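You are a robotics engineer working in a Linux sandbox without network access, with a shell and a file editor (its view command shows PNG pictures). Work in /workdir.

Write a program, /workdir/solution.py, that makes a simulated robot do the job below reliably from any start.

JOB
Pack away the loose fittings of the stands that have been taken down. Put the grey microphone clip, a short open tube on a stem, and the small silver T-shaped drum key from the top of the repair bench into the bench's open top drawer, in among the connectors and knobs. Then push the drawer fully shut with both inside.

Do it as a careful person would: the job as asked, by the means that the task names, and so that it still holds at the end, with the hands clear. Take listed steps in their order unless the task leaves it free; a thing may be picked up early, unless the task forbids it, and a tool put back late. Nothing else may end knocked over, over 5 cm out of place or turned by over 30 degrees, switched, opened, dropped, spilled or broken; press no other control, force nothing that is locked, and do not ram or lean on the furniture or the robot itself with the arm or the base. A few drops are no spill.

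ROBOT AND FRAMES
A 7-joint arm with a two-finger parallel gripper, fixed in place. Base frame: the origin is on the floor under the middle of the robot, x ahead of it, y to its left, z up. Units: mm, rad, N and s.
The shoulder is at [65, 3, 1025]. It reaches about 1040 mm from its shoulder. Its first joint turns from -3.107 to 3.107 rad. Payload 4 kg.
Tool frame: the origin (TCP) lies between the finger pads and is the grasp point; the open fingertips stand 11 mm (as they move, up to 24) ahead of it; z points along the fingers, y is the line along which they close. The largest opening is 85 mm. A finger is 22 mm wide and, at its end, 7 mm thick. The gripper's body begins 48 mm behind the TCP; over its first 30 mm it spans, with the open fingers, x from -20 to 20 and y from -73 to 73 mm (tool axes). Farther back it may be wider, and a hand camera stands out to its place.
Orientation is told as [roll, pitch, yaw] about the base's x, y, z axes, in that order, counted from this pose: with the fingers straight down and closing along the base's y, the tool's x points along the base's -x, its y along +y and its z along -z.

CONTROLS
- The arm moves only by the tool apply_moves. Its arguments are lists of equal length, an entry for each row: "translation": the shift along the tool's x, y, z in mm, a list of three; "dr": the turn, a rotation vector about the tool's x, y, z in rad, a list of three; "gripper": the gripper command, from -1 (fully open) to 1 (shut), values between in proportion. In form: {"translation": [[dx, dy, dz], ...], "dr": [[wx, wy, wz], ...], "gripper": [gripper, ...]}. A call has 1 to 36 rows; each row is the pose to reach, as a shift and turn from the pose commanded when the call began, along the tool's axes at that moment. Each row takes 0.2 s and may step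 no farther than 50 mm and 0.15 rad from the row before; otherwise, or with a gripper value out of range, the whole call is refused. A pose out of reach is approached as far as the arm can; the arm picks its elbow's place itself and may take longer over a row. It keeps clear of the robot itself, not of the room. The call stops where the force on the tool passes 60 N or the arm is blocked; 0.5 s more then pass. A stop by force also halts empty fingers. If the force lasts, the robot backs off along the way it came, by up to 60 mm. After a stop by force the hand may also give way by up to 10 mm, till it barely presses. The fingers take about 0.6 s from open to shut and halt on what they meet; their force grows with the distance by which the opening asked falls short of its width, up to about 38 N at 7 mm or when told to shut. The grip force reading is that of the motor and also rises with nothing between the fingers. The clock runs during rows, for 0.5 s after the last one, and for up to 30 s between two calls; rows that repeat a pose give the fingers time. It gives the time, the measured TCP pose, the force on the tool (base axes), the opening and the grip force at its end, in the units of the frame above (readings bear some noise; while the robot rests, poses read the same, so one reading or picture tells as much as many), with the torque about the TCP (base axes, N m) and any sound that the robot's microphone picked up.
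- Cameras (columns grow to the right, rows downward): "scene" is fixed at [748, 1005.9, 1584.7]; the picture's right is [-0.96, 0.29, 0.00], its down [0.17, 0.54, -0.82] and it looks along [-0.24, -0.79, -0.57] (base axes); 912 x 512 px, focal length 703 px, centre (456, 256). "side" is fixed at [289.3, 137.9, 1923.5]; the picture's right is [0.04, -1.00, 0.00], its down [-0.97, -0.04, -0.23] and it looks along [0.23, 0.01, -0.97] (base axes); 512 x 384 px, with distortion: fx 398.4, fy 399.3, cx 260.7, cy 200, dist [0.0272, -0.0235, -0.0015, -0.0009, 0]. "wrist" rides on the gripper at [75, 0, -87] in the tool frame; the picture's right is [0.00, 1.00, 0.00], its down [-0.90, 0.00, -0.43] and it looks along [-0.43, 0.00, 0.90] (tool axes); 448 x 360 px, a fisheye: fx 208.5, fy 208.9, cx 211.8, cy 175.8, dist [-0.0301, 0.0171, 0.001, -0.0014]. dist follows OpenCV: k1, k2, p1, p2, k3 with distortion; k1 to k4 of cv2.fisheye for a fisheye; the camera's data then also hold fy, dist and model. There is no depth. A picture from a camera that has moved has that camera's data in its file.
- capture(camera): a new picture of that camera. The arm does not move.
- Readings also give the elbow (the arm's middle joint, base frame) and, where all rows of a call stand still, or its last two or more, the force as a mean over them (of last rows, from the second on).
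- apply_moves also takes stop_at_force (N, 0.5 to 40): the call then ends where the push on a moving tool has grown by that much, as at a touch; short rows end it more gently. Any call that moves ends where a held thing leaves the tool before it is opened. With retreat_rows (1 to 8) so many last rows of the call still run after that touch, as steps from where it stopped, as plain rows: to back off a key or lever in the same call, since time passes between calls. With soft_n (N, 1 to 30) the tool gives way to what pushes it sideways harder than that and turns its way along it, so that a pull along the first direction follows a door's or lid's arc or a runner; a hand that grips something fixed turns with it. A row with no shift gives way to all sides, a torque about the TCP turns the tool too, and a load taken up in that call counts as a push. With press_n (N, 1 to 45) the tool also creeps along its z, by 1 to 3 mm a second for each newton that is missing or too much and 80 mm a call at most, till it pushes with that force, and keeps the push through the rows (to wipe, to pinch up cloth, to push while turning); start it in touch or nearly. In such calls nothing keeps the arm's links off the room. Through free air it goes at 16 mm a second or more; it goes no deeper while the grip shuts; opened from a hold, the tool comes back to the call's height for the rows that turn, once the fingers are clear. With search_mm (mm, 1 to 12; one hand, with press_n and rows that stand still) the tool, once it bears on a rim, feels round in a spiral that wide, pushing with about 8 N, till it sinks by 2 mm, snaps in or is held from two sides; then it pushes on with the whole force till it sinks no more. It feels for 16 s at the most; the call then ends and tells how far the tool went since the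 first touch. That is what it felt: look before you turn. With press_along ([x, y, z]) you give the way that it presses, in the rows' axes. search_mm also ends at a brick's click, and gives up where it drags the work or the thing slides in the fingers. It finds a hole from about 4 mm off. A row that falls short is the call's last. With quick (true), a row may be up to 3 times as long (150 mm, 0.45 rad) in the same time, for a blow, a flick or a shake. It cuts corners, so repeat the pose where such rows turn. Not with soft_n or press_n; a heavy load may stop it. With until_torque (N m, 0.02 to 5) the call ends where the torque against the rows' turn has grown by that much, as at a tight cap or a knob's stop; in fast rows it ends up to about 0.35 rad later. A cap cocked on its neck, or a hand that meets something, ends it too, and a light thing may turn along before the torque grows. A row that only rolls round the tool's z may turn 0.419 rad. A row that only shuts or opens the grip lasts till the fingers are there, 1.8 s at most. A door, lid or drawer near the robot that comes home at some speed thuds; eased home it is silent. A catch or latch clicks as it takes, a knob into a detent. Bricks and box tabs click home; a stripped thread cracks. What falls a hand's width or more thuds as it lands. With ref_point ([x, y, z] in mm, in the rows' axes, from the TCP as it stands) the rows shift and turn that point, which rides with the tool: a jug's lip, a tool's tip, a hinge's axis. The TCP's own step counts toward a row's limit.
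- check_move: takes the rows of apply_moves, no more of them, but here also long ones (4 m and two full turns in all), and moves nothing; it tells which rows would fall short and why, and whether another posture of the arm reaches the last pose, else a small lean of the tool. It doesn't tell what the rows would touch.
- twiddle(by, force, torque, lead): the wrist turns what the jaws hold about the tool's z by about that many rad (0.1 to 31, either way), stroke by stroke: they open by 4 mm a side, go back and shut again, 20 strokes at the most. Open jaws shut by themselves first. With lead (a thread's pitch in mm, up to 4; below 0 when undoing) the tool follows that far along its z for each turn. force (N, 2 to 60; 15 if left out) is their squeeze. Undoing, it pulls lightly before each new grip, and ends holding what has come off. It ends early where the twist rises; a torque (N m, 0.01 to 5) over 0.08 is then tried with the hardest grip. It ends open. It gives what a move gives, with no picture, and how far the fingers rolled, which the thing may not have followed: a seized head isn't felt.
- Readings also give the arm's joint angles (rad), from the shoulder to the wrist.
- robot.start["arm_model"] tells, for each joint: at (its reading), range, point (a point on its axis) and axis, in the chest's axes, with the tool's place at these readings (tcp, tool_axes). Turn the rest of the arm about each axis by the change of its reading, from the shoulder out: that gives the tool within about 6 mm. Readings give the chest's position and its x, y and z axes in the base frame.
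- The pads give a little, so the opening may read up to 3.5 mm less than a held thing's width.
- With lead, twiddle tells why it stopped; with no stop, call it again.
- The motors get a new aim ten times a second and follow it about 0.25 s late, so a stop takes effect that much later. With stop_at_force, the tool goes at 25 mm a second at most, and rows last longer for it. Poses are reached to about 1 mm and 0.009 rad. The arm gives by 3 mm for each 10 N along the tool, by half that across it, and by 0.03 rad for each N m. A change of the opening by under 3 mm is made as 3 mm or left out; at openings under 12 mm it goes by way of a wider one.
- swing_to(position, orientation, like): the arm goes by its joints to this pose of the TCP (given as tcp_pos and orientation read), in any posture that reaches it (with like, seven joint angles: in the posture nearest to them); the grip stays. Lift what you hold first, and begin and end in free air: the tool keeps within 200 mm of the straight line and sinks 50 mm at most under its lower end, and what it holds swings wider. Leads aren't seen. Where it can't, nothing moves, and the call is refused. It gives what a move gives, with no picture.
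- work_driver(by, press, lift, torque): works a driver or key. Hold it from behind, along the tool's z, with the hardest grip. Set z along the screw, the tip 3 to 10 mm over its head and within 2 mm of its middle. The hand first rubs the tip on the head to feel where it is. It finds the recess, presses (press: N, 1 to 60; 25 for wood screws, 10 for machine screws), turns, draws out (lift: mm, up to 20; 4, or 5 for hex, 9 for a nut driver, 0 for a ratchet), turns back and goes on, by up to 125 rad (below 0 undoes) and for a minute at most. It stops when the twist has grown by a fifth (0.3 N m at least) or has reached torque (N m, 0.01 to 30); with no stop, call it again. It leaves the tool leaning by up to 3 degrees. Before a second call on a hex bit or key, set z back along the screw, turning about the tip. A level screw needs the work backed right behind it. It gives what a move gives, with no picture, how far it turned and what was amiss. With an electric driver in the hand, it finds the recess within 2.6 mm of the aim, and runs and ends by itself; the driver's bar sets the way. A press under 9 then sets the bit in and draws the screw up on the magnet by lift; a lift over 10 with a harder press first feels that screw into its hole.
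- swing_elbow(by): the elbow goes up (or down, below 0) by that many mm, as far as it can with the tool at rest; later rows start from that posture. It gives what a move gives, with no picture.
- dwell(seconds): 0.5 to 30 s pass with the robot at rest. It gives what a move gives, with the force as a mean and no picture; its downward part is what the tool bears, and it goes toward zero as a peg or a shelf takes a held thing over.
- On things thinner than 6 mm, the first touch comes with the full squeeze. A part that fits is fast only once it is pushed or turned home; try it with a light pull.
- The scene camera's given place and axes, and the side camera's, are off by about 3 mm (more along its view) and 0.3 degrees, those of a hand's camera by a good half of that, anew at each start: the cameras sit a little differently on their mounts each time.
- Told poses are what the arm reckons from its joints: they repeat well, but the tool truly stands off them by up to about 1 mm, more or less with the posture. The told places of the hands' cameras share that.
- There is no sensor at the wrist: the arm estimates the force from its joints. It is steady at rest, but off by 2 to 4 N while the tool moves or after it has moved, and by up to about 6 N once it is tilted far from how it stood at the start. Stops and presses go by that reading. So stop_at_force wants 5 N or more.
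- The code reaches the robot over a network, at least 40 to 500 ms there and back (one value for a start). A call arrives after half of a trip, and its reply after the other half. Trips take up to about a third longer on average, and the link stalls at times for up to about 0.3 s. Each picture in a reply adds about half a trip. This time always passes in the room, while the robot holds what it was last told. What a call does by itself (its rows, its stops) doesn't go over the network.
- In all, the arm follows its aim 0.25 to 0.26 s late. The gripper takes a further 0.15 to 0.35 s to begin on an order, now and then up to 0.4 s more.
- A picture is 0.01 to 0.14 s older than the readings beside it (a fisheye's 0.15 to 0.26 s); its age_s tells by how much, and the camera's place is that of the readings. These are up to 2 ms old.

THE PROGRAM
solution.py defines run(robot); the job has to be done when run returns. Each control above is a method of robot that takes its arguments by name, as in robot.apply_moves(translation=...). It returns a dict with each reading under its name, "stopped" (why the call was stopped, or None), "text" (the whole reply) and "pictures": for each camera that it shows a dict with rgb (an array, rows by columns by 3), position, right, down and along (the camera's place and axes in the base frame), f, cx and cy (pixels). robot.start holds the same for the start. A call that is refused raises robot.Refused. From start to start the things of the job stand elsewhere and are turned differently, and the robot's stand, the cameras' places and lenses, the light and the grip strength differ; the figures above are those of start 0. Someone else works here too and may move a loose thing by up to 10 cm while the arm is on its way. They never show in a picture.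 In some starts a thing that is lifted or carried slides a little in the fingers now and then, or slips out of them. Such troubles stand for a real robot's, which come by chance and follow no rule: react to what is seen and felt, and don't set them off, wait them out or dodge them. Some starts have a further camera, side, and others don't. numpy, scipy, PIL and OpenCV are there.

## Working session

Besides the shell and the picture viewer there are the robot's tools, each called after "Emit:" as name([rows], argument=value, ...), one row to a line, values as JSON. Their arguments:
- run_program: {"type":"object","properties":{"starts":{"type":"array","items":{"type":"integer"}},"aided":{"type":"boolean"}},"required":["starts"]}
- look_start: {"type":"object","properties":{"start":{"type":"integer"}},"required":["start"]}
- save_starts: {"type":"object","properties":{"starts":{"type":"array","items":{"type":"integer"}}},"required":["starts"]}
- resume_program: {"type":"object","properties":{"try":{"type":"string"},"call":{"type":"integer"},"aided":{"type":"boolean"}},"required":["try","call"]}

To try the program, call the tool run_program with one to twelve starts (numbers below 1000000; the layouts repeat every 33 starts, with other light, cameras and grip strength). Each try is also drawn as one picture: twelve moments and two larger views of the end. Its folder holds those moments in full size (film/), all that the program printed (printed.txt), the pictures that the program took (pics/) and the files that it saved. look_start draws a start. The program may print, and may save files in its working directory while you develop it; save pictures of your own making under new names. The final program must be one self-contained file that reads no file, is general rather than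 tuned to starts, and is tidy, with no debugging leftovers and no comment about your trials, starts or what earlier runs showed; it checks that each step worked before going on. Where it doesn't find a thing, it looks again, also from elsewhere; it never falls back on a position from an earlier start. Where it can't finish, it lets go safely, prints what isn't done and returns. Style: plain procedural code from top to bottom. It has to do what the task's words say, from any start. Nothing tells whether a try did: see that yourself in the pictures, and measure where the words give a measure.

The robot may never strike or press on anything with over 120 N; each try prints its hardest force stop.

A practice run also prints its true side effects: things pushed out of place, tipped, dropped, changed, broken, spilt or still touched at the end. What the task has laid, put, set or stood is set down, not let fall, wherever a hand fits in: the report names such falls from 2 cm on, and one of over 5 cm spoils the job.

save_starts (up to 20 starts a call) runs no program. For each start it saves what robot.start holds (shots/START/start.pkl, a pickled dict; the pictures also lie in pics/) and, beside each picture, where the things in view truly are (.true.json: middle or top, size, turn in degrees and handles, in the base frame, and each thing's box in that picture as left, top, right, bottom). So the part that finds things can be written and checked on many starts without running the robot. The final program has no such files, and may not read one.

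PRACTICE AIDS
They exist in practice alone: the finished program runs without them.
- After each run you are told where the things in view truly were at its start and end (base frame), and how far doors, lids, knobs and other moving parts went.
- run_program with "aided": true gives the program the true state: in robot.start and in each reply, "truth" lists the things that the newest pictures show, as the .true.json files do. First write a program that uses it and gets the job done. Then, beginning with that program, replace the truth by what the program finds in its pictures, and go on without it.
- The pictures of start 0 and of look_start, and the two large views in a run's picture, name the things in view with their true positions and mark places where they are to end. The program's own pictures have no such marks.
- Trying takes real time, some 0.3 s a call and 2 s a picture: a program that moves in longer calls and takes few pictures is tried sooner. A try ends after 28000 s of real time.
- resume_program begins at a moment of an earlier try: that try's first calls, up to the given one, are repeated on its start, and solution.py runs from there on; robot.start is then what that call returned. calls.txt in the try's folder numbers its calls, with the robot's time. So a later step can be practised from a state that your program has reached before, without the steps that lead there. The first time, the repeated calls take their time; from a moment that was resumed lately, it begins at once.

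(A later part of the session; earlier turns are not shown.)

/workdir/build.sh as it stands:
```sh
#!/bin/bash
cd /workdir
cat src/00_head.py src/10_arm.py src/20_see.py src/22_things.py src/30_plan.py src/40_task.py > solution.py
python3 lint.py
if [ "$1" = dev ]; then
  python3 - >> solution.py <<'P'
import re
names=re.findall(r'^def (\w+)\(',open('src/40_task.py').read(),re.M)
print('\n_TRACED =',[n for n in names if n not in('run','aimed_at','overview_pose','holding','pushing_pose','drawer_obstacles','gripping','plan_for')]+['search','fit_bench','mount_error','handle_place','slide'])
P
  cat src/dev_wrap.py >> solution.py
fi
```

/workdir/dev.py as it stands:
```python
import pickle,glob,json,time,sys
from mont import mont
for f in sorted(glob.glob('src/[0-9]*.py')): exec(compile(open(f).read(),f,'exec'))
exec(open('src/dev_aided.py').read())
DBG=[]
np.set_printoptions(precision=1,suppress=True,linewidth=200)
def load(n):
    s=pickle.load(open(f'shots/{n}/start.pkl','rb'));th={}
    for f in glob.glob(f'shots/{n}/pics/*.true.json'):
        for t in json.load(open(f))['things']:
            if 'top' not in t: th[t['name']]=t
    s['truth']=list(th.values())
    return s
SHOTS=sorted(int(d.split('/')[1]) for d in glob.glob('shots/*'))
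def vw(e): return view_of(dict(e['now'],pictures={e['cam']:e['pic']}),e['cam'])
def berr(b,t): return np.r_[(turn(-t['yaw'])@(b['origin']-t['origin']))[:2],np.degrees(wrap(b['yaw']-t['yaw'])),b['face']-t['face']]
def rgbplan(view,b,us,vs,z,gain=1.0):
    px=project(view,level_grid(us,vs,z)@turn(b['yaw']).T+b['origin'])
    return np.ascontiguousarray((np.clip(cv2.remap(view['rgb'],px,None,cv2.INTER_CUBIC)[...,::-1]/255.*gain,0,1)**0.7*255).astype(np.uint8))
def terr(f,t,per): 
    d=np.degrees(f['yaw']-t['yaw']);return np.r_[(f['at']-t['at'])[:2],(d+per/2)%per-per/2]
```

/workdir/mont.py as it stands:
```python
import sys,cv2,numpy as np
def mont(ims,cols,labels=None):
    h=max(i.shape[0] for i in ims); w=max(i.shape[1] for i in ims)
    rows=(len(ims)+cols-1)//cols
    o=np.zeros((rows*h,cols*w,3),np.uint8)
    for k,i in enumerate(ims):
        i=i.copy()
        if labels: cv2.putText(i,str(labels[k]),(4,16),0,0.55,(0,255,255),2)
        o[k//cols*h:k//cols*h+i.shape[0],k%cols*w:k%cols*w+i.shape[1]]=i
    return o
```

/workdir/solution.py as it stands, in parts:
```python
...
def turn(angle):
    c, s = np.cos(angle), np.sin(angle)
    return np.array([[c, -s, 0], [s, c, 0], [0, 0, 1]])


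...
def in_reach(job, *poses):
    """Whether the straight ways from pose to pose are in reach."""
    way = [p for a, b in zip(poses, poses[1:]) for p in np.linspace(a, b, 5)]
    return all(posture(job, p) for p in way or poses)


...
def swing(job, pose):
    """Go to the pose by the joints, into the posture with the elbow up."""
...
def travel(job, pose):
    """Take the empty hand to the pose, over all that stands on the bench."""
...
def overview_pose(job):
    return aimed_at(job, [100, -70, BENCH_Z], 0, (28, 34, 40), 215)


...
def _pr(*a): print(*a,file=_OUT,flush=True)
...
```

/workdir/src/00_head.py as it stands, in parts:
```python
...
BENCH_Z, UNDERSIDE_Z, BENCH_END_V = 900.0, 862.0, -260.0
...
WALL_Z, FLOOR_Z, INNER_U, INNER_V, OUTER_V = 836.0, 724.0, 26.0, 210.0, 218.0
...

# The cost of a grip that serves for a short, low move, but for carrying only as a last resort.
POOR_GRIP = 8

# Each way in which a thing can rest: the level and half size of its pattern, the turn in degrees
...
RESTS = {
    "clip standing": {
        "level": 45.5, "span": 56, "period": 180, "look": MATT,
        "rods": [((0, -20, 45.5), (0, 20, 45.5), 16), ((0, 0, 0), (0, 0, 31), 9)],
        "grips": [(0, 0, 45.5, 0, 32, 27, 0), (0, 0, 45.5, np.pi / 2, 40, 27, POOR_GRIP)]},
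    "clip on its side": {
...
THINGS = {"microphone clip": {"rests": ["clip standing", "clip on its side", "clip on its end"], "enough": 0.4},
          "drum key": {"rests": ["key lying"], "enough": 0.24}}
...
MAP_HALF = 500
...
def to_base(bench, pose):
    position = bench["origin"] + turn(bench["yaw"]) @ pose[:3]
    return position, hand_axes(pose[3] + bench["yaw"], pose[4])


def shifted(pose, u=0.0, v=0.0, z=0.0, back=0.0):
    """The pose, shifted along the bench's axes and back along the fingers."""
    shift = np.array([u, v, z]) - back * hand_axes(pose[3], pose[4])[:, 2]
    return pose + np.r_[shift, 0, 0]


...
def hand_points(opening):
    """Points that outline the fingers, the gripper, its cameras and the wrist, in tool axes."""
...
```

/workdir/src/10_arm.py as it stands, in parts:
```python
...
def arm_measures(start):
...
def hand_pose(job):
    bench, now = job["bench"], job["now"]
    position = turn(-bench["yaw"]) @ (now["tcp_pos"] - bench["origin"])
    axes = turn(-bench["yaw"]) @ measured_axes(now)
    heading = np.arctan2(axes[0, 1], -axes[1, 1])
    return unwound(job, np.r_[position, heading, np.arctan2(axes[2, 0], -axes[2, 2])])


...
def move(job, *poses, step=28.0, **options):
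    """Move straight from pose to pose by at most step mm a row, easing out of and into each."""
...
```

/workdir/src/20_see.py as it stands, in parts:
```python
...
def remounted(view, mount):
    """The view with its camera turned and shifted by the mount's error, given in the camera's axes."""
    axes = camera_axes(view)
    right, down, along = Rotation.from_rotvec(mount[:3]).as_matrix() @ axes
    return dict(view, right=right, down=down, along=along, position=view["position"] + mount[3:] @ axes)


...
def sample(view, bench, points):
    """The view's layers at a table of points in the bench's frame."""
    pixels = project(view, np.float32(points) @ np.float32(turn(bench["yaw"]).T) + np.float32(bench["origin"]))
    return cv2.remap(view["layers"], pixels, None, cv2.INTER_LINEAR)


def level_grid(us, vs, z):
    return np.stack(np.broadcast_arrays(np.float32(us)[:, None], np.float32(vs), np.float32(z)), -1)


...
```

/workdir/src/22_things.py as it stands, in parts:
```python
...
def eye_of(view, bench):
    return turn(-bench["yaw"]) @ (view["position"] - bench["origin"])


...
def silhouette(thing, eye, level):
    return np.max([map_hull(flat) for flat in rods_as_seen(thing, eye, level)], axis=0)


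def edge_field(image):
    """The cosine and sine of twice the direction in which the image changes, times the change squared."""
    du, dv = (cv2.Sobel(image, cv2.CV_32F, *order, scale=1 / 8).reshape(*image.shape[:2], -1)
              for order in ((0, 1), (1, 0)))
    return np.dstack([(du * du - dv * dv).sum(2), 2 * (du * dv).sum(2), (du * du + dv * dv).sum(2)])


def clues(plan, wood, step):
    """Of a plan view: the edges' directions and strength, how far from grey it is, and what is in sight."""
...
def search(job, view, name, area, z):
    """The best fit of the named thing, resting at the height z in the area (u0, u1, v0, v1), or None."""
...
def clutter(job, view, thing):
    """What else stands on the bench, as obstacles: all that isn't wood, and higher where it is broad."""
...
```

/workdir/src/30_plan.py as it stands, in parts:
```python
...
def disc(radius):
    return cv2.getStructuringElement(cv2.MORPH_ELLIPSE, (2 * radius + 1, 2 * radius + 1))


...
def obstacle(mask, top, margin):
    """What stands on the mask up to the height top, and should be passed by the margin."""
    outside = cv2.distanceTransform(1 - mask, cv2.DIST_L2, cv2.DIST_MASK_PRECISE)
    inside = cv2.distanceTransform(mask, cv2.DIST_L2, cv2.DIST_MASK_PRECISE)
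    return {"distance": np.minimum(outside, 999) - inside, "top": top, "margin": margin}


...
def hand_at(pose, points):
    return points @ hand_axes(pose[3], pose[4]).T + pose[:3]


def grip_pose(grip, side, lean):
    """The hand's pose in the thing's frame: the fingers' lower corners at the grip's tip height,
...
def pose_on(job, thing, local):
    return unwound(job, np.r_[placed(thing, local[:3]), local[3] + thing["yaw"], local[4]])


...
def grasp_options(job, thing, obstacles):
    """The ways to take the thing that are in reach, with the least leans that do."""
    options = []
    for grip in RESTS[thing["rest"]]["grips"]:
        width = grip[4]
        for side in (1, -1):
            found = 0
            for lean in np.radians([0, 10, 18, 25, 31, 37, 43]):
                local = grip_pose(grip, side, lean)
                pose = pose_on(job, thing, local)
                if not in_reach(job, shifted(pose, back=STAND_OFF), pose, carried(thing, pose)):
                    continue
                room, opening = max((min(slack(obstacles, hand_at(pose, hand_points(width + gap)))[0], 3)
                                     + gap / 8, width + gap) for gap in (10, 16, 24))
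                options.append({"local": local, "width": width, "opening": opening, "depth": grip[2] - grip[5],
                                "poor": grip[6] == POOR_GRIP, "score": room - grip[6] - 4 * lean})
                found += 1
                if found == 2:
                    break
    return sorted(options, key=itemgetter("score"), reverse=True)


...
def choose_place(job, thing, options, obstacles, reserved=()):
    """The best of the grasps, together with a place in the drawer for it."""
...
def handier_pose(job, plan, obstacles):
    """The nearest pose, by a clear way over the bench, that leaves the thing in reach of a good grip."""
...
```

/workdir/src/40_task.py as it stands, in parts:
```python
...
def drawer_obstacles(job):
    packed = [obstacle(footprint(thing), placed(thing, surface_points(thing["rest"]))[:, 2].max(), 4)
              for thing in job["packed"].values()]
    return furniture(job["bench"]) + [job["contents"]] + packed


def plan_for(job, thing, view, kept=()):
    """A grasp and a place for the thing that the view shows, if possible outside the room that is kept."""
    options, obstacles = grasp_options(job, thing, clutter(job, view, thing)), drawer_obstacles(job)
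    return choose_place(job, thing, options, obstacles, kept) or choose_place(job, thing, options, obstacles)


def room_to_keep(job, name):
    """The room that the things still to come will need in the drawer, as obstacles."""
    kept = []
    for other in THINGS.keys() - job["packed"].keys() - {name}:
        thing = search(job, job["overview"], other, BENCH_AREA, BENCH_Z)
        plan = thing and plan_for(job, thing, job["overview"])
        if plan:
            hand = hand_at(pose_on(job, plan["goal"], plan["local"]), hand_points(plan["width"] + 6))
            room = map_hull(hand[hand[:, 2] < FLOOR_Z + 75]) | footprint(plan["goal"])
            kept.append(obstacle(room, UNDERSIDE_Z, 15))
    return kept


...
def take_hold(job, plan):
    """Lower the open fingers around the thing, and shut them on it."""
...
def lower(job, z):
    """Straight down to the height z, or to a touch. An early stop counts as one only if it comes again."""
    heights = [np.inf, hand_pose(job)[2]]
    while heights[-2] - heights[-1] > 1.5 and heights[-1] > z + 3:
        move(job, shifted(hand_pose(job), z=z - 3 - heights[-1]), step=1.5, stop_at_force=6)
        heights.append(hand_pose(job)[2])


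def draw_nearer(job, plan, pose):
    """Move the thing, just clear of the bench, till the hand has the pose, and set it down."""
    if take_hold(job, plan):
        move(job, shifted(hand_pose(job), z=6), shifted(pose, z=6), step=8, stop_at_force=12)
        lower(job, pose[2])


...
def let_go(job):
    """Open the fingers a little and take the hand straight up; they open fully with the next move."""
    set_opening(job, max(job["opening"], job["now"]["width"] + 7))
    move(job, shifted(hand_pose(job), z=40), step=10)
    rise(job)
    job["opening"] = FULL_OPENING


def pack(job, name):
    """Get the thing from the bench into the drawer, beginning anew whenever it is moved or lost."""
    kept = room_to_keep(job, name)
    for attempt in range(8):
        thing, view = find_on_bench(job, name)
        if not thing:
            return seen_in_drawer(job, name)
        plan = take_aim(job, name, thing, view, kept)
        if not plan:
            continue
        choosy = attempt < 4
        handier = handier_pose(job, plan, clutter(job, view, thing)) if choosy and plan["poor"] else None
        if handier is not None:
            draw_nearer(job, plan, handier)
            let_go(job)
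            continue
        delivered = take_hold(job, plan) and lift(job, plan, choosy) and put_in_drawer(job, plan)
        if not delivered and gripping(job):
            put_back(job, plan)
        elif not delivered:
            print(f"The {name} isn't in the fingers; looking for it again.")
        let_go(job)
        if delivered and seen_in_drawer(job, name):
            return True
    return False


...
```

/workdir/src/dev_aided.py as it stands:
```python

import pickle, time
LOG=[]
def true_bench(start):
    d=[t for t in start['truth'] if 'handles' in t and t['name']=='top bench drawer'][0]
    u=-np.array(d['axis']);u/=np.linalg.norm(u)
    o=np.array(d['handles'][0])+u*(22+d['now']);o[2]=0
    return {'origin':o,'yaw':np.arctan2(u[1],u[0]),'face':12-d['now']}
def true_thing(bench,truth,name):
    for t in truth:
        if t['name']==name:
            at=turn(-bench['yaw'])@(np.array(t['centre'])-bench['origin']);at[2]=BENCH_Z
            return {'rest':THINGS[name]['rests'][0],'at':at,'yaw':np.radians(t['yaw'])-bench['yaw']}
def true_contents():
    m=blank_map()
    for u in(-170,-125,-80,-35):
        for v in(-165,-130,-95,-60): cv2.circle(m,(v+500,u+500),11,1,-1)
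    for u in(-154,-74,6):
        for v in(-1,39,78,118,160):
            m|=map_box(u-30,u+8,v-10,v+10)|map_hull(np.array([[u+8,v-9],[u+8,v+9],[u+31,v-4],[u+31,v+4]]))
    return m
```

```bash
cd /workdir && python3 summ2.py 'runs/018*'; sed -n '14,200p' runs/018_start3388/out.txt | cut -c1-250
```

```text
018_start3320 K.46 C.60 C.58 | w40 @178,-33 room7 L18 DRAWN C.59 C.62 | w32 @180,-28 room5 L25 d.99 d.97 d.91 K.48 K.33 | w42 @59,83 room5 L10 d.72 d.67 d.69 click u-37 F-11.8 h-23.00 [-2.-4.0.]
018_start3322 K.59 C.60 C.71 | w40 @177,-27 room8 L32 DRAWN C.60 C.57 | w32 @162,-26 room7 L37 d.95 d.73 d.89 K.57 K.45 | w46 @40,23 room4 L10 d.73 d.66 d.79 click u-40 F-18.2 h-22.50 [2.-2.0.]
018_start3326 K.54 C.67 - C.61 C.71 | w32 @106,-144 room7 L10 SLIDE2 d.72 d.74 d.09 K.54 K.48 | w42 @55,-12 room5 L0 LOST at [37.9, -9.6, 965.7] LIFT-FAIL K.56 K.47 | w42 @46,-12 room5 L0 SLIDEinf LIFT-FAIL PUTBACK K.56 K.47 | w42 @46,-12 room5 L0 d.81 d.85 d.79 click u-39 F-19.1 h-23.00 [0.-2.0.]
018_start3327 K.46 C.60 C.68 | w32 @38,-240 room5 L0 d.02 d.91 d.97 K.45 K.53 | w46 @190,-42 room4 L25 SLIDE5 LIFT-FAIL PUTBACK K.42 K.50 | w46 @191,-42 room4 L25 LOST at [188.8, -44.0, 966.4] LIFT-FAIL K.47 K.49 | w46 @196,-43 room4 L25 d.65 d.62 d.66 click u-37 F-12.3 h-19.50 [-2.-4.0.]
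018_start3328 K.42 C.50 C.60 | w32 @108,-126 room7 L25 d.68 d.05 d.03 K.41 K.42 | w42 @68,78 room4 L18 LOST at [55.5, 61.1, 966.8] LIFT-FAIL K.39 K.42 | w42 @65,76 room4 L18 LOST at [51.2, 59.9, 966.9] LIFT-FAIL K.48 K.42 | w42 @62,70 room4 L18 d.82 d.80 d.67 click u-36 F-10.1 h-19.50 [-2.-2.0.]
018_start3329 K.42 C.68 C.70 | w32 @38,-132 room6 L-1 d.91 d.91 d.10 K.43 K.29 | w42 @231,-17 room5 L10 SLIDE8 LIFT-FAIL PUTBACK K.45 K.42 | w42 @230,-16 room5 L0 d.70 d.73 d.76 click u-38 F-10.5 h-20.50 [-1.4-1.70.]
018_start3330 K.38 C.47 C.59 | w32 @112,-186 room6 L10 d.81 d.82 d.89 K.36 K.25 | w42 @36,-62 room5 L0 PICK-FAIL w0.0 K.34 K.38 | w42 @62,-128 room5 L0 d.68 d.79 d.60 click u-37 F-11.9 h-20.00 [-2.-4.0.]
018_start3331 K.32 C.57 C.57 | w32 @93,-122 room4 L10 d.95 d.91 d.02 K.35 K.37 | w46 @206,-34 room4 L31 d.68 d.48 d.76 click u-38 F-15.8 h-21.00 [0.0.0.]
018_start3332 K.58 C.66 C.68 | w32 @203,-30 room7 L25 d.79 d.89 d.03 K.60 K.48 | w42 @50,-112 room5 L0 d.73 d.70 d.73 click u-37 F-15.6 h-20.50 [-2.0.0.]
018_start3353 K.56 C.58 C.57 | w40 @177,-33 room6 L18 DRAWN C.55 C.61 | w32 @177,-32 room6 L25 d.92 d.93 d.03 K.51 K.37 | w42 @58,83 room5 L10 d.80 d.76 d.75 click u-38 F-14.7 h-21.00 [0.-4.0.]
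018_start3355 K.51 C.53 C.58 | w40 @179,-26 room7 L25 DRAWN C.54 C.54 | w32 @164,-46 room7 L37 d.72 d.88 d.94 K.49 K.31 | w46 @42,23 room5 L10 d.71 d.56 d.80 click u-37 F-11.5 h-20.00 [0.-4.0.]
018_start3388 K.48 C.58 C.64 | w40 @178,-26 room6 L25 DRAWN C.58 C.56 | w32 @163,-46 room6 L37 PICK-FAIL w0.0 C.57 AIM-NONE C.58 AIM-NONE C.58 AIM-NONE C.57 AIM-NONE C.58 AIM-NONE C.58 AIM-NONE [0.-6.0.]
 fit_bench -> {origin [620. 324.  0.], yaw 0.00, face -240, score 85.39} (10.6s)
study_drawer -> True (11.3s)
  search drum key -> {rest key lying, at [ 40.5 24. 900. ], yaw 1.92, score 0.48} (2.0s)
 room_to_keep microphone clip -> [{distance arr, top 862.00, margin 15}] (2.9s)
    #13 t66 [-125.  -6. 1010.6] [-90   0] F [-1.9, -1.1, 0.3] w 85.3 
    #14 t70 [ -1.2 -70.4 1089.7] [ 0 28] F [-0.5, -0.2, -1.4] w 85.3 
    #15 t71 [ -0.7 -69.5 1089.6] [ 0 28] F [-0.9, -0.2, -0.8] w 85.3 
    pic 4 [('clip', '[178. -23. 931.]', -177, 0), (' key', '[ 40. 27. 905.]', 109, 0)]
  search microphone clip -> {rest clip standing, at [178.5 -25. 900. ], yaw 0.05, score 0.58} (7.6s)
 find_on_bench microphone clip -> [{rest clip standing, at [178.5 -25. 900. ], yaw 0.05, score 0.58}, view] (7.7s)
    #18 t83 [ 143.9 -27.6 1020.1] [ 3 25] F [-0.2, -0.5, -0.2] w 85.3 
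    pic 5 [('clip', '[178. -23. 931.]', -177, 0), (' key', '[ 40. 27. 905.]', 109, 0)]
  search microphone clip -> {rest clip standing, at [178.5 -25.5 900. ], yaw 0.03, score 0.64} (0.3s)
 take_aim microphone clip -> {width 40, opening 64, depth 18.50, poor True, score 2.49, goal {rest clip standing, at [-114. 145. 724.], yaw 1.31}, room 5.66, thing {rest clip standing, at [178.5 -25.5 900. ], yaw 0.03, score 0.64}} (1.3s)
    #21 t88 [162.9 -26. 979.2] [ 2 25] F [-1.9, -0.7, 0.4] w 64.5 
    #22 t90 [173.3 -25.2 955.3] [ 2 25] F [-1.1, -0.6, -0.3] w 64.0 
    #23 t91 [175.8 -26.3 952.4] [ 2 25] F [-1.3, -0.6, -0.3] w 64.0 
    #24 t93 [175.8 -26.2 952.6] [ 2 25] F [-1.2, -0.7, -0.4] w 40.3 
  take_hold -> True (0.0s)
    #25 t95 [160.4 -44.8 958.4] [-13  25] F [0.4, -0.1, -1.2] w 40.3 
    #26 t98 [160.9 -44.5 952.9] [-13  25] F [-0.5, -1.3, 1.8] w 40.3 stopped in row 8: the force on the tool changed by as much as was asked; the commanded pose now lies on the row's line, as far along as the tool got stopped in row 8: the force on t
  lower -> None (0.0s)
 draw_nearer -> None (0.1s)
    #27 t100 [161. -44.5 952.9] [-13  25] F [-0.3, -1.3, 1.1] w 47.6 
    #28 t102 [160.2 -44.6 992.3] [-13  25] F [-0.7, -0.3, -1.3] w 47.6 
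    #29 t103 [ 160.2 -44.3 1010.2] [-13  25] F [-2.2, -1.0, 0.6] w 47.6 
 let_go -> None (0.0s)
    #30 t105 [ -1.1 -70.1 1090.4] [ 0 28] F [-0.4, -1.7, 0.5] w 85.3 
    pic 6 [('clip', '[162. -43. 931.]', 166, 0), (' key', '[ 40. 27. 905.]', 109, 0)]
  search microphone clip -> {rest clip standing, at [162.5 -46. 900. ], yaw 2.88, score 0.58} (8.6s)
 find_on_bench microphone clip -> [{rest clip standing, at [162.5 -46. 900. ], yaw 2.88, score 0.58}, view] (8.7s)
    #33 t120 [ 149.3 -94.5 1011.9] [75 37] F [-0.1, -1.1, 0.1] w 85.3 
    pic 7 [('clip', '[162. -43. 931.]', 166, 0), (' key', '[ 40. 27. 905.]', 109, 0)]
  search microphone clip -> {rest clip standing, at [163. -45.5 900. ], yaw 2.90, score 0.56} (0.4s)
 take_aim microphone clip -> {width 32, opening 56, depth 18.50, poor False, score 10.36, goal {rest clip standing, at [-114. 145. 724.], yaw 2.88}, room 5.66, thing {rest clip standing, at [163. -45.5 900. ], yaw 2.90, score 0.56}} (1.5s)
    #36 t123 [157.2 -67.9 976.5] [76 37] F [-2.0, -0.2, -0.7] w 56.4 
    #37 t125 [161.5 -52.8 955.9] [76 37] F [-1.3, -1.0, -0.6] w 56.4 
    #38 t127 [161.3 -51. 952.5] [76 37] F [-0.8, -0.6, 0.5] w 56.4 
    #39 t129 [161.4 -51.1 951.6] [76 37] F [-0.7, -0.9, 1.3] w 0.0 
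 take_hold -> False (0.0s)
    #40 t130 [161.4 -51.1 951.7] [76 37] F [-0.7, -0.9, 1.3] w 0.0 
    #41 t132 [161.4 -51.1 951.6] [76 37] F [-0.8, -0.8, 1.4] w 8.1 
    #42 t134 [161.4 -50.1 992. ] [76 37] F [-0.8, -2.3, 0.6] w 8.1 
    #43 t135 [ 162.  -50.4 1009.7] [76 37] F [-0.8, -1.2, 0.3] w 8.1 
 let_go -> None (0.0s)
    #44 t141 [ -1.4 -69.9 1090.3] [ 0 28] F [-1.5, -0.4, -0.3] w 8.1 
    #45 t143 [ -1.2 -69.8 1089.9] [ 0 28] F [-1.4, -0.4, -0.4] w 85.3 
    pic 8 [('clip', '[231.  1. 931.]', 164, 0), (' key', '[ 40. 27. 905.]', 109, 0)]
  search microphone clip -> {rest clip standing, at [231.5 -1.5 900. ], yaw 2.81, score 0.57} (8.0s)
 find_on_bench microphone clip -> [{rest clip standing, at [231.5 -1.5 900. ], yaw 2.81, score 0.57}, view] (8.1s)
 take_aim microphone clip -> None (0.9s)
    #48 t155 [  0.1 -70.4 1089.1] [ 0 28] F [-1.9, -0.2, 0.4] w 85.3 
    pic 9 [('clip', '[231.  1. 931.]', 164, 0), (' key', '[ 40. 27. 905.]', 109, 0)]
  search microphone clip -> {rest clip standing, at [231.5 -1.5 900. ], yaw 2.83, score 0.58} (5.1s)
 find_on_bench microphone clip -> [{rest clip standing, at [231.5 -1.5 900. ], yaw 2.83, score 0.58}, view] (5.2s)
 take_aim microphone clip -> None (0.7s)
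    #51 t164 [ -1.2 -70. 1089.8] [ 0 28] F [-1.2, -0.1, 0.3] w 85.3 
    pic 10 [('clip', '[231.  1. 931.]', 164, 0), (' key', '[ 40. 27. 905.]', 109, 0)]
  search microphone clip -> {rest clip standing, at [231.5 -1.5 900. ], yaw 2.83, score 0.58} (5.4s)
 find_on_bench microphone clip -> [{rest clip standing, at [231.5 -1.5 900. ], yaw 2.83, score 0.58}, view] (5.4s)
 take_aim microphone clip -> None (0.7s)
    #54 t173 [ -1.2 -70. 1089.9] [ 0 28] F [-1.1, 0.0, 0.2] w 85.3 
    pic 11 [('clip', '[231.  1. 931.]', 164, 0), (' key', '[ 40. 27. 905.]', 109, 0)]
  search microphone clip -> {rest clip standing, at [231. -1. 900.], yaw 2.83, score 0.57} (4.5s)
 find_on_bench microphone clip -> [{rest clip standing, at [231. -1. 900.], yaw 2.83, score 0.57}, view] (4.6s)
 take_aim microphone clip -> None (0.6s)
    #57 t181 [ -1.1 -70. 1089.9] [ 0 28] F [-1.2, 0.0, 0.2] w 85.3 
    pic 12 [('clip', '[231.  1. 931.]', 164, 0), (' key', '[ 40. 27. 905.]', 109, 0)]
  search microphone clip -> {rest clip standing, at [230.5 -1. 900. ], yaw 2.84, score 0.58} (6.9s)
 find_on_bench microphone clip -> [{rest clip standing, at [230.5 -1. 900. ], yaw 2.84, score 0.58}, view] (6.9s)
 take_aim microphone clip -> None (1.0s)
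    #60 t192 [ -1.2 -70. 1089.8] [ 0 28] F [-1.1, 0.1, 0.2] w 85.3 
    pic 13 [('clip', '[231.  1. 931.]', 164, 0), (' key', '[ 40. 27. 905.]', 109, 0)]
  search microphone clip -> {rest clip standing, at [231. -1. 900.], yaw 2.83, score 0.58} (7.4s)
 find_on_bench microphone clip -> [{rest clip standing, at [231. -1. 900.], yaw 2.83, score 0.58}, view] (7.5s)
 take_aim microphone clip -> None (1.2s)
pack microphone clip -> False (65.9s)
bench error [ 0. -6. 0.] 0.0 -240
```

```bash
cd /workdir && for r in 3326 3327 3329; do grep -B7 -A8 -E 'slide -> (inf|[3-9])' runs/018_start$r/out.txt | sed "s/('clip[^)]*), //; s/stopped in row \([0-9]*\): \(.\{25\}\).*/stop \1 \2/" | cut -c1-150; echo; done; cat > t_far.py <<'EOF'
exec(open('dev.py').read())
r='3388'
L=pickle.load(open(f'runs/018_start{r}/log.pkl','rb'));s=pickle.load(open(f'runs/018_start{r}/start.pkl','rb'))
e=L[8];job={'bench':e['bench'],'arm':arm_measures(s),'now':e['now'],'mount':e['mount'],'wood':e['wood'],'packed':{}}
job['contents']=obstacle(true_contents(),FLOOR_Z+20,0)
view=remounted(vw(e),e['mount'])
t=search(job,view,'microphone clip',(200,260,-30,30),BENCH_Z)
o=grasp_options(job,t,clutter(job,view,t));print([(x['width'],round(np.degrees(x['local'][4])),x['score']) for x in o])
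print(plan_for(job,t,view))
EOF
python3 -u t_far.py
```

```text
    #74 t210 [ 28.3 -9.4 927.4] [-9  0] F [-1.1, 0.0, -1.2] w 66.0 
    #75 t211 [ 28.2 -9.3 923.5] [-9  0] F [-1.6, 1.0, 0.0] w 66.0 
    #76 t213 [ 28.2 -9.3 923.8] [-9  0] F [-1.7, 1.0, 2.1] w 42.5 
 take_hold -> True (0.0s)
    pic 17 [(' key', '[ 45. -12. 905.]', 170, 6)]
    #79 t216 [ 28.2 -9.4 964.8] [-9  0] F [-0.5, -1.1, -2.7] w 42.5 
    pic 18 [(' key', '[ 45. -12. 946.]', 170, 6)]
  slide -> inf (0.1s)
 lift -> False (0.2s)
    #82 t220 [ 28.2 -9.5 964.5] [-9  0] F [-0.6, -1.2, -2.9] w 42.5 
    #83 t226 [ 28.2 -9.1 923.7] [-9  0] F [-1.4, -1.9, 0.4] w 42.5 stop 31 the force on the tool cha
    #84 t228 [ 28.3 -9.1 923.7] [-9  0] F [-1.4, -1.1, -0.3] w 42.5 stop 5 the force on the tool cha
  lower -> None (0.1s)
 put_back -> None (0.1s)
    #85 t230 [ 28.3 -9. 923.7] [-9  0] F [-1.3, -1.1, -1.0] w 49.5 
    #86 t232 [ 27.8 -8.9 963.7] [-9  0] F [-1.2, 0.4, -1.9] w 49.5 

    #54 t176 [185.8 -44. 928.4] [23 25] F [0.7, 0.3, 1.9] w 70.4 
    #55 t177 [187. -41.9 924.9] [23 25] F [2.1, 0.9, 0.8] w 70.4 
    #56 t179 [187. -41.9 925. ] [23 25] F [2.0, 0.9, 0.8] w 46.0 
 take_hold -> True (0.0s)
    pic 13 [(' key', '[190. -41. 905.]', 113, 1)]
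    #59 t182 [187.6 -42.6 967.9] [23 25] F [1.8, 0.5, -0.6] w 46.0 
    pic 14 [(' key', '[191. -42. 944.]', 113, 6)]
  slide -> 5 (0.0s)
 lift -> False (0.1s)
    #62 t185 [187.4 -43.1 966.8] [23 25] F [0.7, 0.4, -1.1] w 46.0 
    #63 t192 [187.1 -42.7 928.9] [23 25] F [2.4, 0.5, 2.7] w 46.0 stop 30 the force on the tool cha
    #64 t194 [187.5 -42.6 928.9] [23 25] F [2.3, -0.5, 1.9] w 46.0 stop 7 the force on the tool cha
  lower -> None (0.0s)
 put_back -> None (0.0s)
    #65 t195 [186.8 -43.2 928.4] [23 25] F [1.7, -0.2, 1.6] w 53.7 
    #66 t197 [186.8 -42.9 968.7] [23 25] F [2.8, -0.5, -0.5] w 53.7 

    #55 t183 [216.1 -1.9 927.9] [-46  10] F [0.5, -0.7, 2.1] w 66.5 
    #56 t184 [216.3 -1.4 924.9] [-46  10] F [0.2, -1.4, 2.2] w 66.5 
    #57 t187 [216.2 -1.5 924.9] [-46  10] F [0.1, -1.3, 2.1] w 42.0 
 take_hold -> True (0.0s)
    pic 13 [(' key', '[230.7 -16. 905. ]', 134, 1)]
    #60 t190 [215.5 -1.5 967.8] [-46  10] F [-0.1, -1.4, -2.0] w 42.0 
    pic 14 [(' key', '[230. -16.7 947. ]', 134, 1)]
  slide -> 8 (0.1s)
 lift -> False (0.1s)
    #63 t193 [215.7 -1.4 967.2] [-46  10] F [0.4, -1.0, -1.1] w 42.0 
    #64 t200 [216.2 -1.5 925.1] [-46  10] F [0.4, -1.2, 2.9] w 42.0 stop 32 the force on the tool cha
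    #65 t202 [216.4 -1.5 924.9] [-46  10] F [-1.7, -0.5, 1.9] w 42.0 stop 6 the force on the tool cha
  lower -> None (0.0s)
 put_back -> None (0.0s)
    #66 t204 [216.6 -1.4 925. ] [-46  10] F [-0.1, -1.5, 1.8] w 48.8 
    #67 t206 [216.  -1.4 964.3] [-46  10] F [-0.7, -1.4, -0.1] w 48.8 

[]
None
```

```bash
cd /workdir && cat t_slide.py; python3 - <<'EOF'
import pickle,cv2,numpy as np
ims=[]
for r,ii in (('3326',[17,18]),('3329',[13,14]),('3327',[13,14])):
    L=pickle.load(open(f'runs/018_start{r}/log.pkl','rb'))
    ims.append(np.vstack([cv2.resize(L[i]['pic']['rgb'][90:250,132:292,::-1],None,fx=3,fy=3,interpolation=cv2.INTER_CUBIC) for i in ii]))
cv2.imwrite('v/a.png',np.hstack(ims))
EOF
```

```text
exec(open('dev.py').read())
def slide(bench, thing, before, after):
    level, line = thing["at"][2] + RESTS[thing["rest"]]["level"], np.arange(-45, 45)
    own = cv2.dilate(silhouette(thing, eye_of(before, bench), level), disc(2))
    u, v = np.rint(thing["at"][:2]).astype(int)
    own = own[np.ix_(u + line + MAP_HALF, v + line + MAP_HALF)]
    def edges(view, drop):
        plan = sample(dict(before, layers=view["layers"]), bench, level_grid(u + line, v + line, level - drop))
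        change = np.dstack(np.gradient(plan[..., 0]) + np.gradient(plan[..., 1]))
        change /= np.linalg.norm(change, axis=2, keepdims=True) + 0.05
        change = change[(own > 0)] * (cv2.erode(plan[..., 3],np.ones((3,3)))[own > 0, None] > 0.99)
        return change.ravel() / (np.linalg.norm(change) + 1e-6)
    likeness = [edges(before, 0) @ edges(after, drop) for drop in range(13)]
    return np.array(likeness)
def silhouette(thing, eye, level):
    return np.max([map_hull(flat) for flat in rods_as_seen(thing, eye, level)], axis=0)
rows=[]
for r in sorted(glob.glob('runs/015*')):
    L=pickle.load(open(r+'/log.pkl','rb'))
    for i in range(0,len(L),3):
        g=L[i];dz0=g['truth'][0]['centre'][2]-g['now']['tcp_pos'][2]
        for j in (1,2):
            e=L[i+j];t=e['truth'][0];d=dz0-(t['centre'][2]-e['now']['tcp_pos'][2])
            if g['now']['width']<3 or e['now']['width']<3: 
                print(r[-4:],i,j,'w',g['width'],'LOST',g['now']['width'],e['now']['width']);break
            k=slide(g['bench'],g['thing'],vw(g),vw(e))
            rows.append((g['width'],round(d,1),t['tilt']-g['truth'][0]['tilt'],k.argmax(),round(k.max(),2),round(k[0],2),r[-4:],i,j))
for w in (10,42,46,32):
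    R=[x for x in rows if x[0]==w];calm=[x for x in R if abs(x[1])<1.5 and abs(x[2])<4]
    print(w,'calm',len(calm),'argmax',np.bincount([x[3] for x in calm]),'k0',np.percentile([x[5] for x in calm],[0,10,50,100]).round(2).tolist())
    for x in R:
        if x not in calm or x[3]>0 or x[5]<0.6: print('   ',*x[1:])
```

View /workdir/v/a.png

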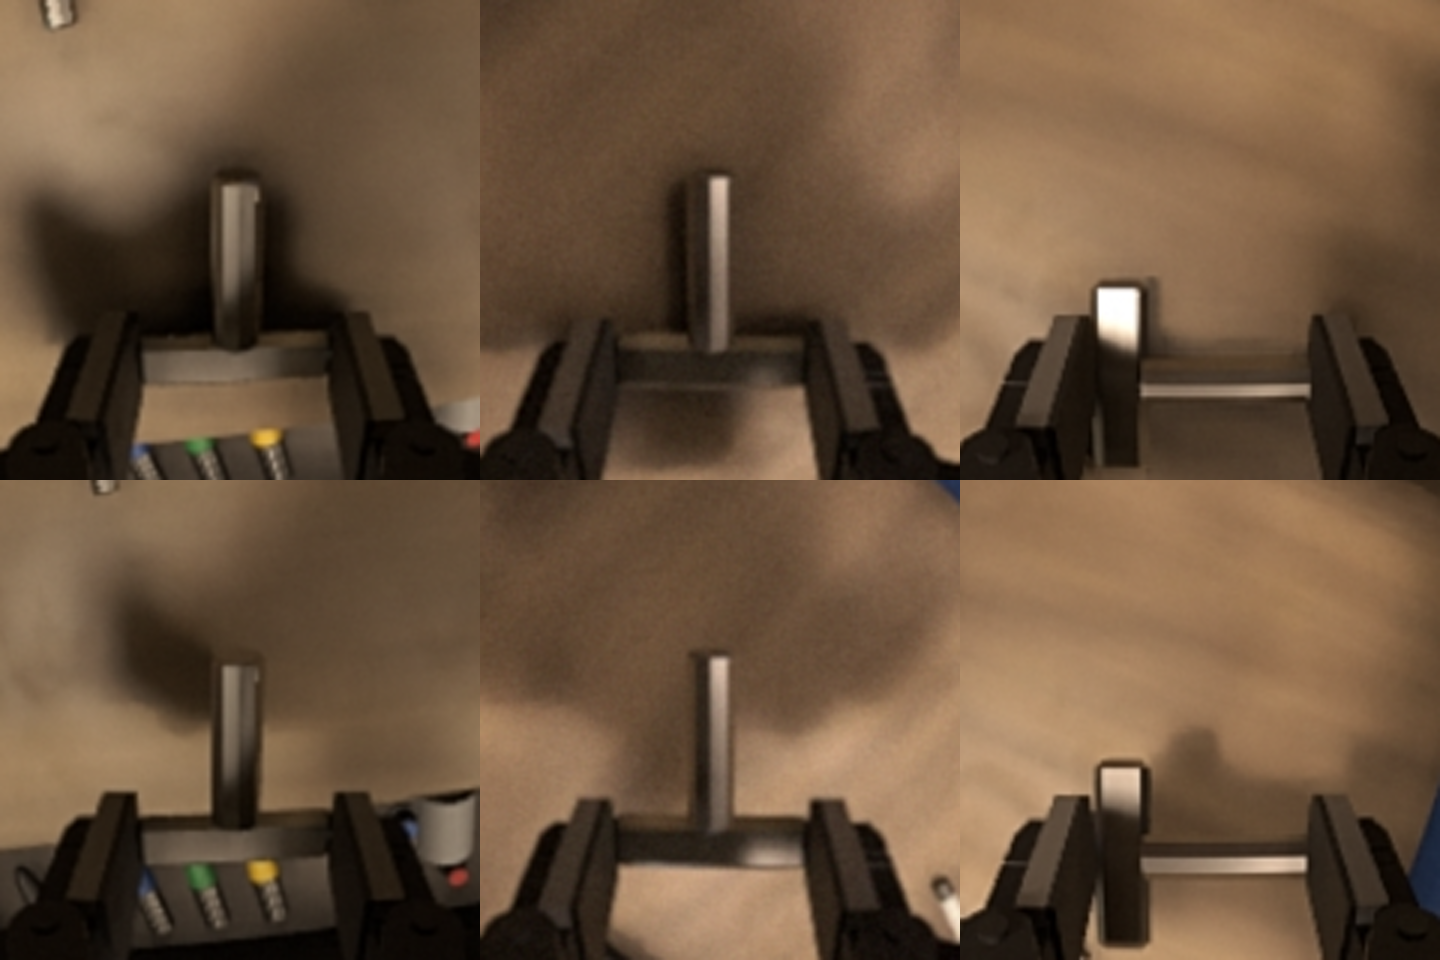

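```bash
cd /workdir && cat > t_slide2.py <<'EOF'
exec(open('dev.py').read())
import re
def likeness(bench, thing, gripped, lifted, mode):
    level = thing["at"][2] + RESTS[thing["rest"]]["level"]
    us, vs = (round(middle) + np.arange(-55, 55) for middle in thing["at"][:2])
    own = cv2.dilate(silhouette(thing, eye_of(gripped, bench), level), disc(2))
    own = own[np.ix_(us + MAP_HALF, vs + MAP_HALF)]
    edges = []
    for view, sunk in [(gripped, 0)] + [(lifted, sunk) for sunk in range(13)]:
        plan = sample(dict(gripped, layers=view["layers"]), bench, level_grid(us, vs, level - sunk))
        seen=(cv2.erode(plan[..., 3], np.ones((3, 3))) > 0.99)
        if mode==0:
            change = np.dstack(np.gradient(plan[..., 0]) + np.gradient(plan[..., 1]))
            change /= np.linalg.norm(change, axis=2, keepdims=True) + 0.05
        elif mode==1:
            change=np.moveaxis(clues(plan,np.zeros(2),1)[:2],0,-1)
        elif mode==2:
            change=np.moveaxis(clues(plan,np.zeros(2),2.5)[:2],0,-1)
        elif mode==3:
            change=np.moveaxis(clues(plan,np.zeros(2),5)[:2],0,-1)
        change = change*own[..., None] * seen[..., None]
        edges.append(change.ravel() / (np.linalg.norm(change) + 1e-6))
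    return np.array(edges[1:]) @ edges[0]
pairs=[]
for r in sorted(glob.glob('runs/015*')):
    L=pickle.load(open(r+'/log.pkl','rb'))
    for i in range(0,len(L),3):
        g,e=L[i],L[i+1]
        if g['now']['width']>3 and e['now']['width']>3: pairs.append((r[5:8]+r[-4:],i,g,e,g['thing'],g['truth'][0],e['truth'][0]))
for r in sorted(glob.glob('runs/016*')+glob.glob('runs/018*')):
    L=pickle.load(open(r+'/log.pkl','rb'))
    for i in range(len(L)-1):
        g,e=L[i],L[i+1]
        if g['tag'].endswith(('pick_up','lift')) and g['tag']==e['tag'] and e['now']['width']>3:
            near=lambda x:min([t for t in x['truth'] if t['name'] in THINGS],key=lambda t:np.linalg.norm(np.array(t['centre'])-x['now']['tcp_pos']))
            t0,t1=near(g),near(e)
            if t0['tilt']>30: continue
            pairs.append((r[5:8]+r[-4:],i,g,e,true_thing(g['bench'],[t0],t0['name']),t0,t1))
out=[]
for name,i,g,e,thing,t0,t1 in pairs:
    d=(t0['centre'][2]-g['now']['tcp_pos'][2])-(t1['centre'][2]-e['now']['tcp_pos'][2])
    a,b=vw(g),vw(e)
    ks=[likeness(g['bench'],thing,a,b,m) for m in range(4)]
    out.append((name,i,round(g['now']['width']),round(d,1),t1['tilt']-t0['tilt'],[int(k.argmax()) for k in ks],[round(float(k.max()),2) for k in ks]))
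print(len(out))
for x in out:
    if abs(x[3])>1.6 or abs(x[4])>3 or max(x[5])>1 or min(x[6])<0.4: print(*x)
EOF
timeout 550 python3 -u t_slide2.py
```

```text
119
0153305 33 10 -0.1 1 [1, 3, 3, 1] [0.76, 0.63, 0.68, 0.72]
0153317 0 32 0.6 1 [0, 0, 0, 0] [0.58, 0.39, 0.47, 0.6]
0163320 6 40 0.8 1 [0, 0, 0, 0] [0.37, 0.43, 0.49, 0.51]
0163322 16 46 0.1 0 [0, 0, 0, 0] [0.38, 0.77, 0.81, 0.82]
0163323 13 42 0.1 0 [0, 0, 0, 0] [0.31, 0.71, 0.77, 0.8]
0163324 6 32 3.6 2 [3, 3, 3, 3] [0.52, 0.37, 0.43, 0.51]
0183326 7 32 3.5 2 [2, 2, 2, 2] [0.88, 0.75, 0.8, 0.85]
0183326 17 42 -0.2 0 [0, 0, 0, 0] [0.32, 0.66, 0.69, 0.72]
0183326 21 42 -0.1 0 [0, 0, 0, 0] [0.34, 0.66, 0.69, 0.71]
0183327 13 46 3.4 5 [5, 5, 5, 6] [0.68, 0.75, 0.78, 0.79]
0183329 13 42 0.3 0 [9, 0, 0, 0] [0.38, 0.68, 0.74, 0.77]
```

```bash
cd /workdir && python3 - <<'EOF'
def sub(f,a,b):
    s=open(f).read(); assert s.count(a)==1,(f,a,s.count(a)); open(f,'w').write(s.replace(a,b))
H,P,T,G='src/00_head.py','src/30_plan.py','src/40_task.py','src/22_things.py'
sub(G,'''        change = np.dstack(np.gradient(plan[..., 0]) + np.gradient(plan[..., 1]))
        change /= np.linalg.norm(change, axis=2, keepdims=True) + 0.05
        change *= own[..., None] * (cv2.erode(plan[..., 3], np.ones((3, 3))) > 0.99)[..., None]
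        edges.append(change.ravel() / (np.linalg.norm(change) + 1e-6))
''','''        field, seen = edge_field(plan[..., :3]), cv2.erode(plan[..., 3], np.ones((3, 3))) > 0.99
        field = field[..., :2] * (own * seen / (field[..., 2] + 0.1 ** 2))[..., None]
        edges.append(field.ravel() / (np.linalg.norm(field) + 1e-6))
''')
sub(H,'''# The cost of a grip that serves for a short, low move, but for carrying only as a last resort.
POOR_GRIP = 8
''','''# The cost of a grasp that serves for a short, low move, but for carrying only as a last resort.
POOR_GRIP = 8
# The hand's leans to choose from, in degrees, each with its cost.
LEANS = {0: 0, 10: 0.7, 18: 1.3, 25: 1.7, 31: 2.2, 37: 2.6, 43: 3, 50: POOR_GRIP, 56: POOR_GRIP + 1}
''')
sub(P,'''            for lean in np.radians([0, 10, 18, 25, 31, 37, 43]):
                local = grip_pose(grip, side, lean)
''','''            for lean, cost in LEANS.items():
                local = grip_pose(grip, side, np.radians(lean))
''')
sub(P,'''"poor": grip[6] == POOR_GRIP, "score": room - grip[6] - 4 * lean})''','''"poor": max(grip[6], cost) >= POOR_GRIP, "score": room - grip[6] - cost})''')
sub(T,'''    """A grasp and a place for the thing that the view shows, if possible outside the room that is kept."""
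    options, obstacles = grasp_options(job, thing, clutter(job, view, thing)), drawer_obstacles(job)
    return choose_place(job, thing, options, obstacles, kept) or choose_place(job, thing, options, obstacles)
''','''    """A grasp for the thing that the view shows, with its goal in the drawer where there is one,
    if possible outside the room that is kept."""
    options, obstacles = grasp_options(job, thing, clutter(job, view, thing)), drawer_obstacles(job)
    return options and (choose_place(job, thing, options, obstacles, kept)
                        or choose_place(job, thing, options, obstacles) or dict(options[0], poor=True, goal=None))
''')
sub(T,'''        if plan:
            hand =''','''        if plan and plan["goal"]:
            hand =''')
sub(T,'''        choosy = attempt < 4
        handier = handier_pose(job, plan, clutter(job, view, thing)) if choosy and plan["poor"] else None
        if handier is not None:
            draw_nearer(job, plan, handier)
            let_go(job)
            continue
''','''        choosy = attempt < 5 or not plan["goal"]
        if choosy and plan["poor"] and draw_nearer(job, plan, clutter(job, view, thing)) or not plan["goal"]:
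            continue
''')
sub(T,'''def draw_nearer(job, plan, pose):
    """Move the thing, just clear of the bench, till the hand has the pose, and set it down."""
    if take_hold(job, plan):
        move(job, shifted(hand_pose(job), z=6), shifted(pose, z=6), step=8, stop_at_force=12)
        lower(job, pose[2])
''','''def draw_nearer(job, plan, obstacles):
    """Move the thing, just clear of the bench, to a handier place. False if there is none."""
    pose = handier_pose(job, plan, obstacles)
    if pose is None:
        return False
    if take_hold(job, plan):
        move(job, shifted(hand_pose(job), z=6), shifted(pose, z=6), step=8, stop_at_force=12)
        lower(job, pose[2])
    let_go(job)
    return True
''')
sub(T,'for attempt in range(8):','for attempt in range(9):')
EOF
./build.sh dev
cat > t_far.py <<'EOF'
exec(open('dev.py').read())
for rest in ('key lying','clip standing'):
  for g in RESTS[rest]['grips']:
    print(rest,g[4],[round(float(hand_at(grip_pose(g,1,np.radians(l)),(lambda p:p[p[:,2]<-15])(hand_points(g[4]+24)))[:,2].min())) for l in (0,31,43,50,56,62)])
r='3388'
L=pickle.load(open(f'runs/018_start{r}/log.pkl','rb'));s=pickle.load(open(f'runs/018_start{r}/start.pkl','rb'))
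e=L[8];job={'bench':e['bench'],'arm':arm_measures(s),'now':e['now'],'mount':e['mount'],'wood':e['wood'],'packed':{}}
job['contents']=obstacle(true_contents(),FLOOR_Z+20,0)
view=remounted(vw(e),e['mount'])
t0=search(job,view,'microphone clip',(200,260,-30,30),BENCH_Z);obs=clutter(job,view,t0);dob=drawer_obstacles(job)
for rest in ('clip standing','key lying'):
  for u,v in ((200,-20),(231,0),(255,-20),(280,-40),(280,10)):
    p=to_base(job['bench'],np.r_[u,v,900,0,0])[0]-job['arm']['shoulder'];line=[]
    for yaw in range(-90,90,15):
        t={'rest':rest,'at':np.array([u,v,900.]),'yaw':np.radians(yaw)}
        o=grasp_options(job,t,obs)
        if not o: line.append('--');continue
        c=time.process_time()
        plan=choose_place(job,t,o,dob) or dict(o[0],poor=True,goal=None);plan['thing']=t
        x='%d/%d%s'%(plan['width'],round(np.degrees(plan['local'][4])),'' if plan['goal'] else '!')
        if plan['poor']:
            h=handier_pose(job,plan,obs);x+='>'+('none' if h is None else '%d'%np.linalg.norm((h-pose_on(job,t,plan['local']))[:2]))
        line.append(x+('(%ds)'%(time.process_time()-c) if time.process_time()-c>4 else ''))
    print(rest[:4],u,v,'d%.0f'%np.hypot(*p[:2]),*line)
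EOF
timeout 570 python3 -u t_far.py
```

```text
unused: []
long lines: [] lines 1071
key lying 10 [48, 37, 30, 25, 21, 14]
key lying 42 [43, 34, 27, 23, 19, 13]
key lying 46 [38, 33, 27, 23, 19, 12]
clip standing 32 [69, 59, 53, 48, 44, 40]
clip standing 40 [70, 60, 53, 49, 45, 39]
clip 200 -20 d819 32/31 32/31 32/31 32/31 32/37 32/50>1 40/31>29 40/31>30 40/31>25 40/31>25 32/50>1 32/37
clip 231 0 d855 32/37 32/37 32/37 32/37 32/50>1 40/43>48 40/37>59 40/37>60 40/37>60 40/37>59 40/50>35 32/43
clip 255 -20 d870 32/43 32/37 32/37 32/43 32/50>1 40/50>48 40/43>57 40/37>71(4s) 40/37>71(5s) 40/43>71(6s) 40/50>58 32/50>1
clip 280 -40 d887 32/43 32/43 32/43 32/50>15 -- 40/50>59 40/43>76(6s) 40/43>76(7s) 40/43>88(7s) 40/50>88(6s) -- 32/50>1
clip 280 10 d904 32/50>14 32/43 32/43 32/50>16 -- -- 40/50>82(6s) 40/43>none(6s) 40/43>none(5s) 40/50>87 -- --
key  200 -20 d819 46/31 46/25 46/25 46/31 46/37 42/37 42/31 42/31 42/31 42/31 42/37 46/37
key  231 0 d855 46/37 46/37 46/37 46/37 46/43 10/43 42/37 42/37 42/37 42/43 10/43 46/43
key  255 -20 d870 46/37 46/37 46/37 46/43 46/50>2 10/43 42/43 42/37 42/43 42/43 10/50>3 46/50>2
key  280 -40 d887 46/43 46/37 46/43 46/43 46/56!>74 10/50>45 10/43 10/37 10/37 10/43 10/56!>76 46/50>30
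key  280 10 d904 46/50>2 46/43 46/43 46/50>75 -- 10/56>49 10/43 10/43 10/43 10/50>75 10/56!>63 46/56!>37
```

```bash
cd /workdir && cat > src/dev_far.py <<'EOF'

def true_bench(start):
    d=[t for t in start['truth'] if 'handles' in t and t['name']=='top bench drawer'][0]
    u=-np.array(d['axis']);u/=np.linalg.norm(u)
    o=np.array(d['handles'][0])+u*(22+d['now']);o[2]=0
    return {'origin':o,'yaw':np.arctan2(u[1],u[0]),'face':12-d['now']}
_run2=run
def run(robot):
    job={"robot":robot,"now":robot.start,"arm":arm_measures(robot.start),"opening":85.0,"mount":np.zeros(6),"packed":{}}
    job['bench']=b=true_bench(robot.start);known={}
    def truth(name):
        for t in robot.capture(camera='wrist')['truth']: known[t['name']]=t
        t=known[name];at=turn(-b['yaw'])@(np.array(t['centre'])-b['origin']);at[2]=BENCH_Z
        return {'rest':THINGS[name]['rests'][0],'at':at,'yaw':np.radians(t['yaw'])-b['yaw']}
    swing(job,overview_pose(job))
    name=max(THINGS,key=lambda n:truth(n)['at'][0])
    for _ in range(4):
        t=truth(name);found=None
        for u in range(275,150,-10):
            at=np.array([u,-25.,900]);p=to_base(b,np.r_[at,0,0])[0]-job['arm']['shoulder'];az=np.arctan2(p[1],p[0])-b['yaw']
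            for lean,grip,side in product((56,50),RESTS[t['rest']]['grips'],(1,-1)):
                local=grip_pose(grip,side,np.radians(lean));g=pose_on(job,t,local)
                goal=dict(t,at=at,yaw=az-np.radians(41)-local[3]);g2=pose_on(job,goal,local)
                if not found and abs(g[3]-az)<1 and in_reach(job,shifted(g,back=75),g,shifted(g,z=42),shifted(g2,z=42),g2): found=(grip,local,g,g2)
        if not found: break
        grip,local,g,g2=found
        travel(job,shifted(g,back=75))
        if np.linalg.norm(truth(name)['at']-t['at'])>3: continue
        ok=_TAKE(job,{'thing':t,'local':local,'opening':grip[4]+20,'width':grip[4]}) and move(job,shifted(g,z=14),shifted(g2,z=14),shifted(g2,z=8),step=15)
        if ok: _LOWER(job,g2[2])
        _LET(job)
        _pr('PREMOVE',name,ok,grip[4],np.degrees(g2[3:]),truth(name))
        if ok: break
    s=robot.start
    robot.swing_to(position=list(s['tcp_pos']),orientation=list(s['orientation']),like=list(s['joint angles']))
    robot.apply_moves(translation=[[0,0,0]]*4,dr=[[0,0,0]]*4,gripper=[-1]*4)
    _run2(robot)
EOF
./build.sh dev; python3 - <<'EOF'
s=open('solution.py').read()
s=s.replace('\n_TRACED =','\n_TAKE,_LOWER,_LET=take_hold,lower,let_go\n_TRACED =')
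open('solution.py','w').write(s+open('src/dev_far.py').read())
EOF
python3 -c "import ast;ast.parse(open('solution.py').read())"
```

```text
unused: []
long lines: [] lines 1071
```

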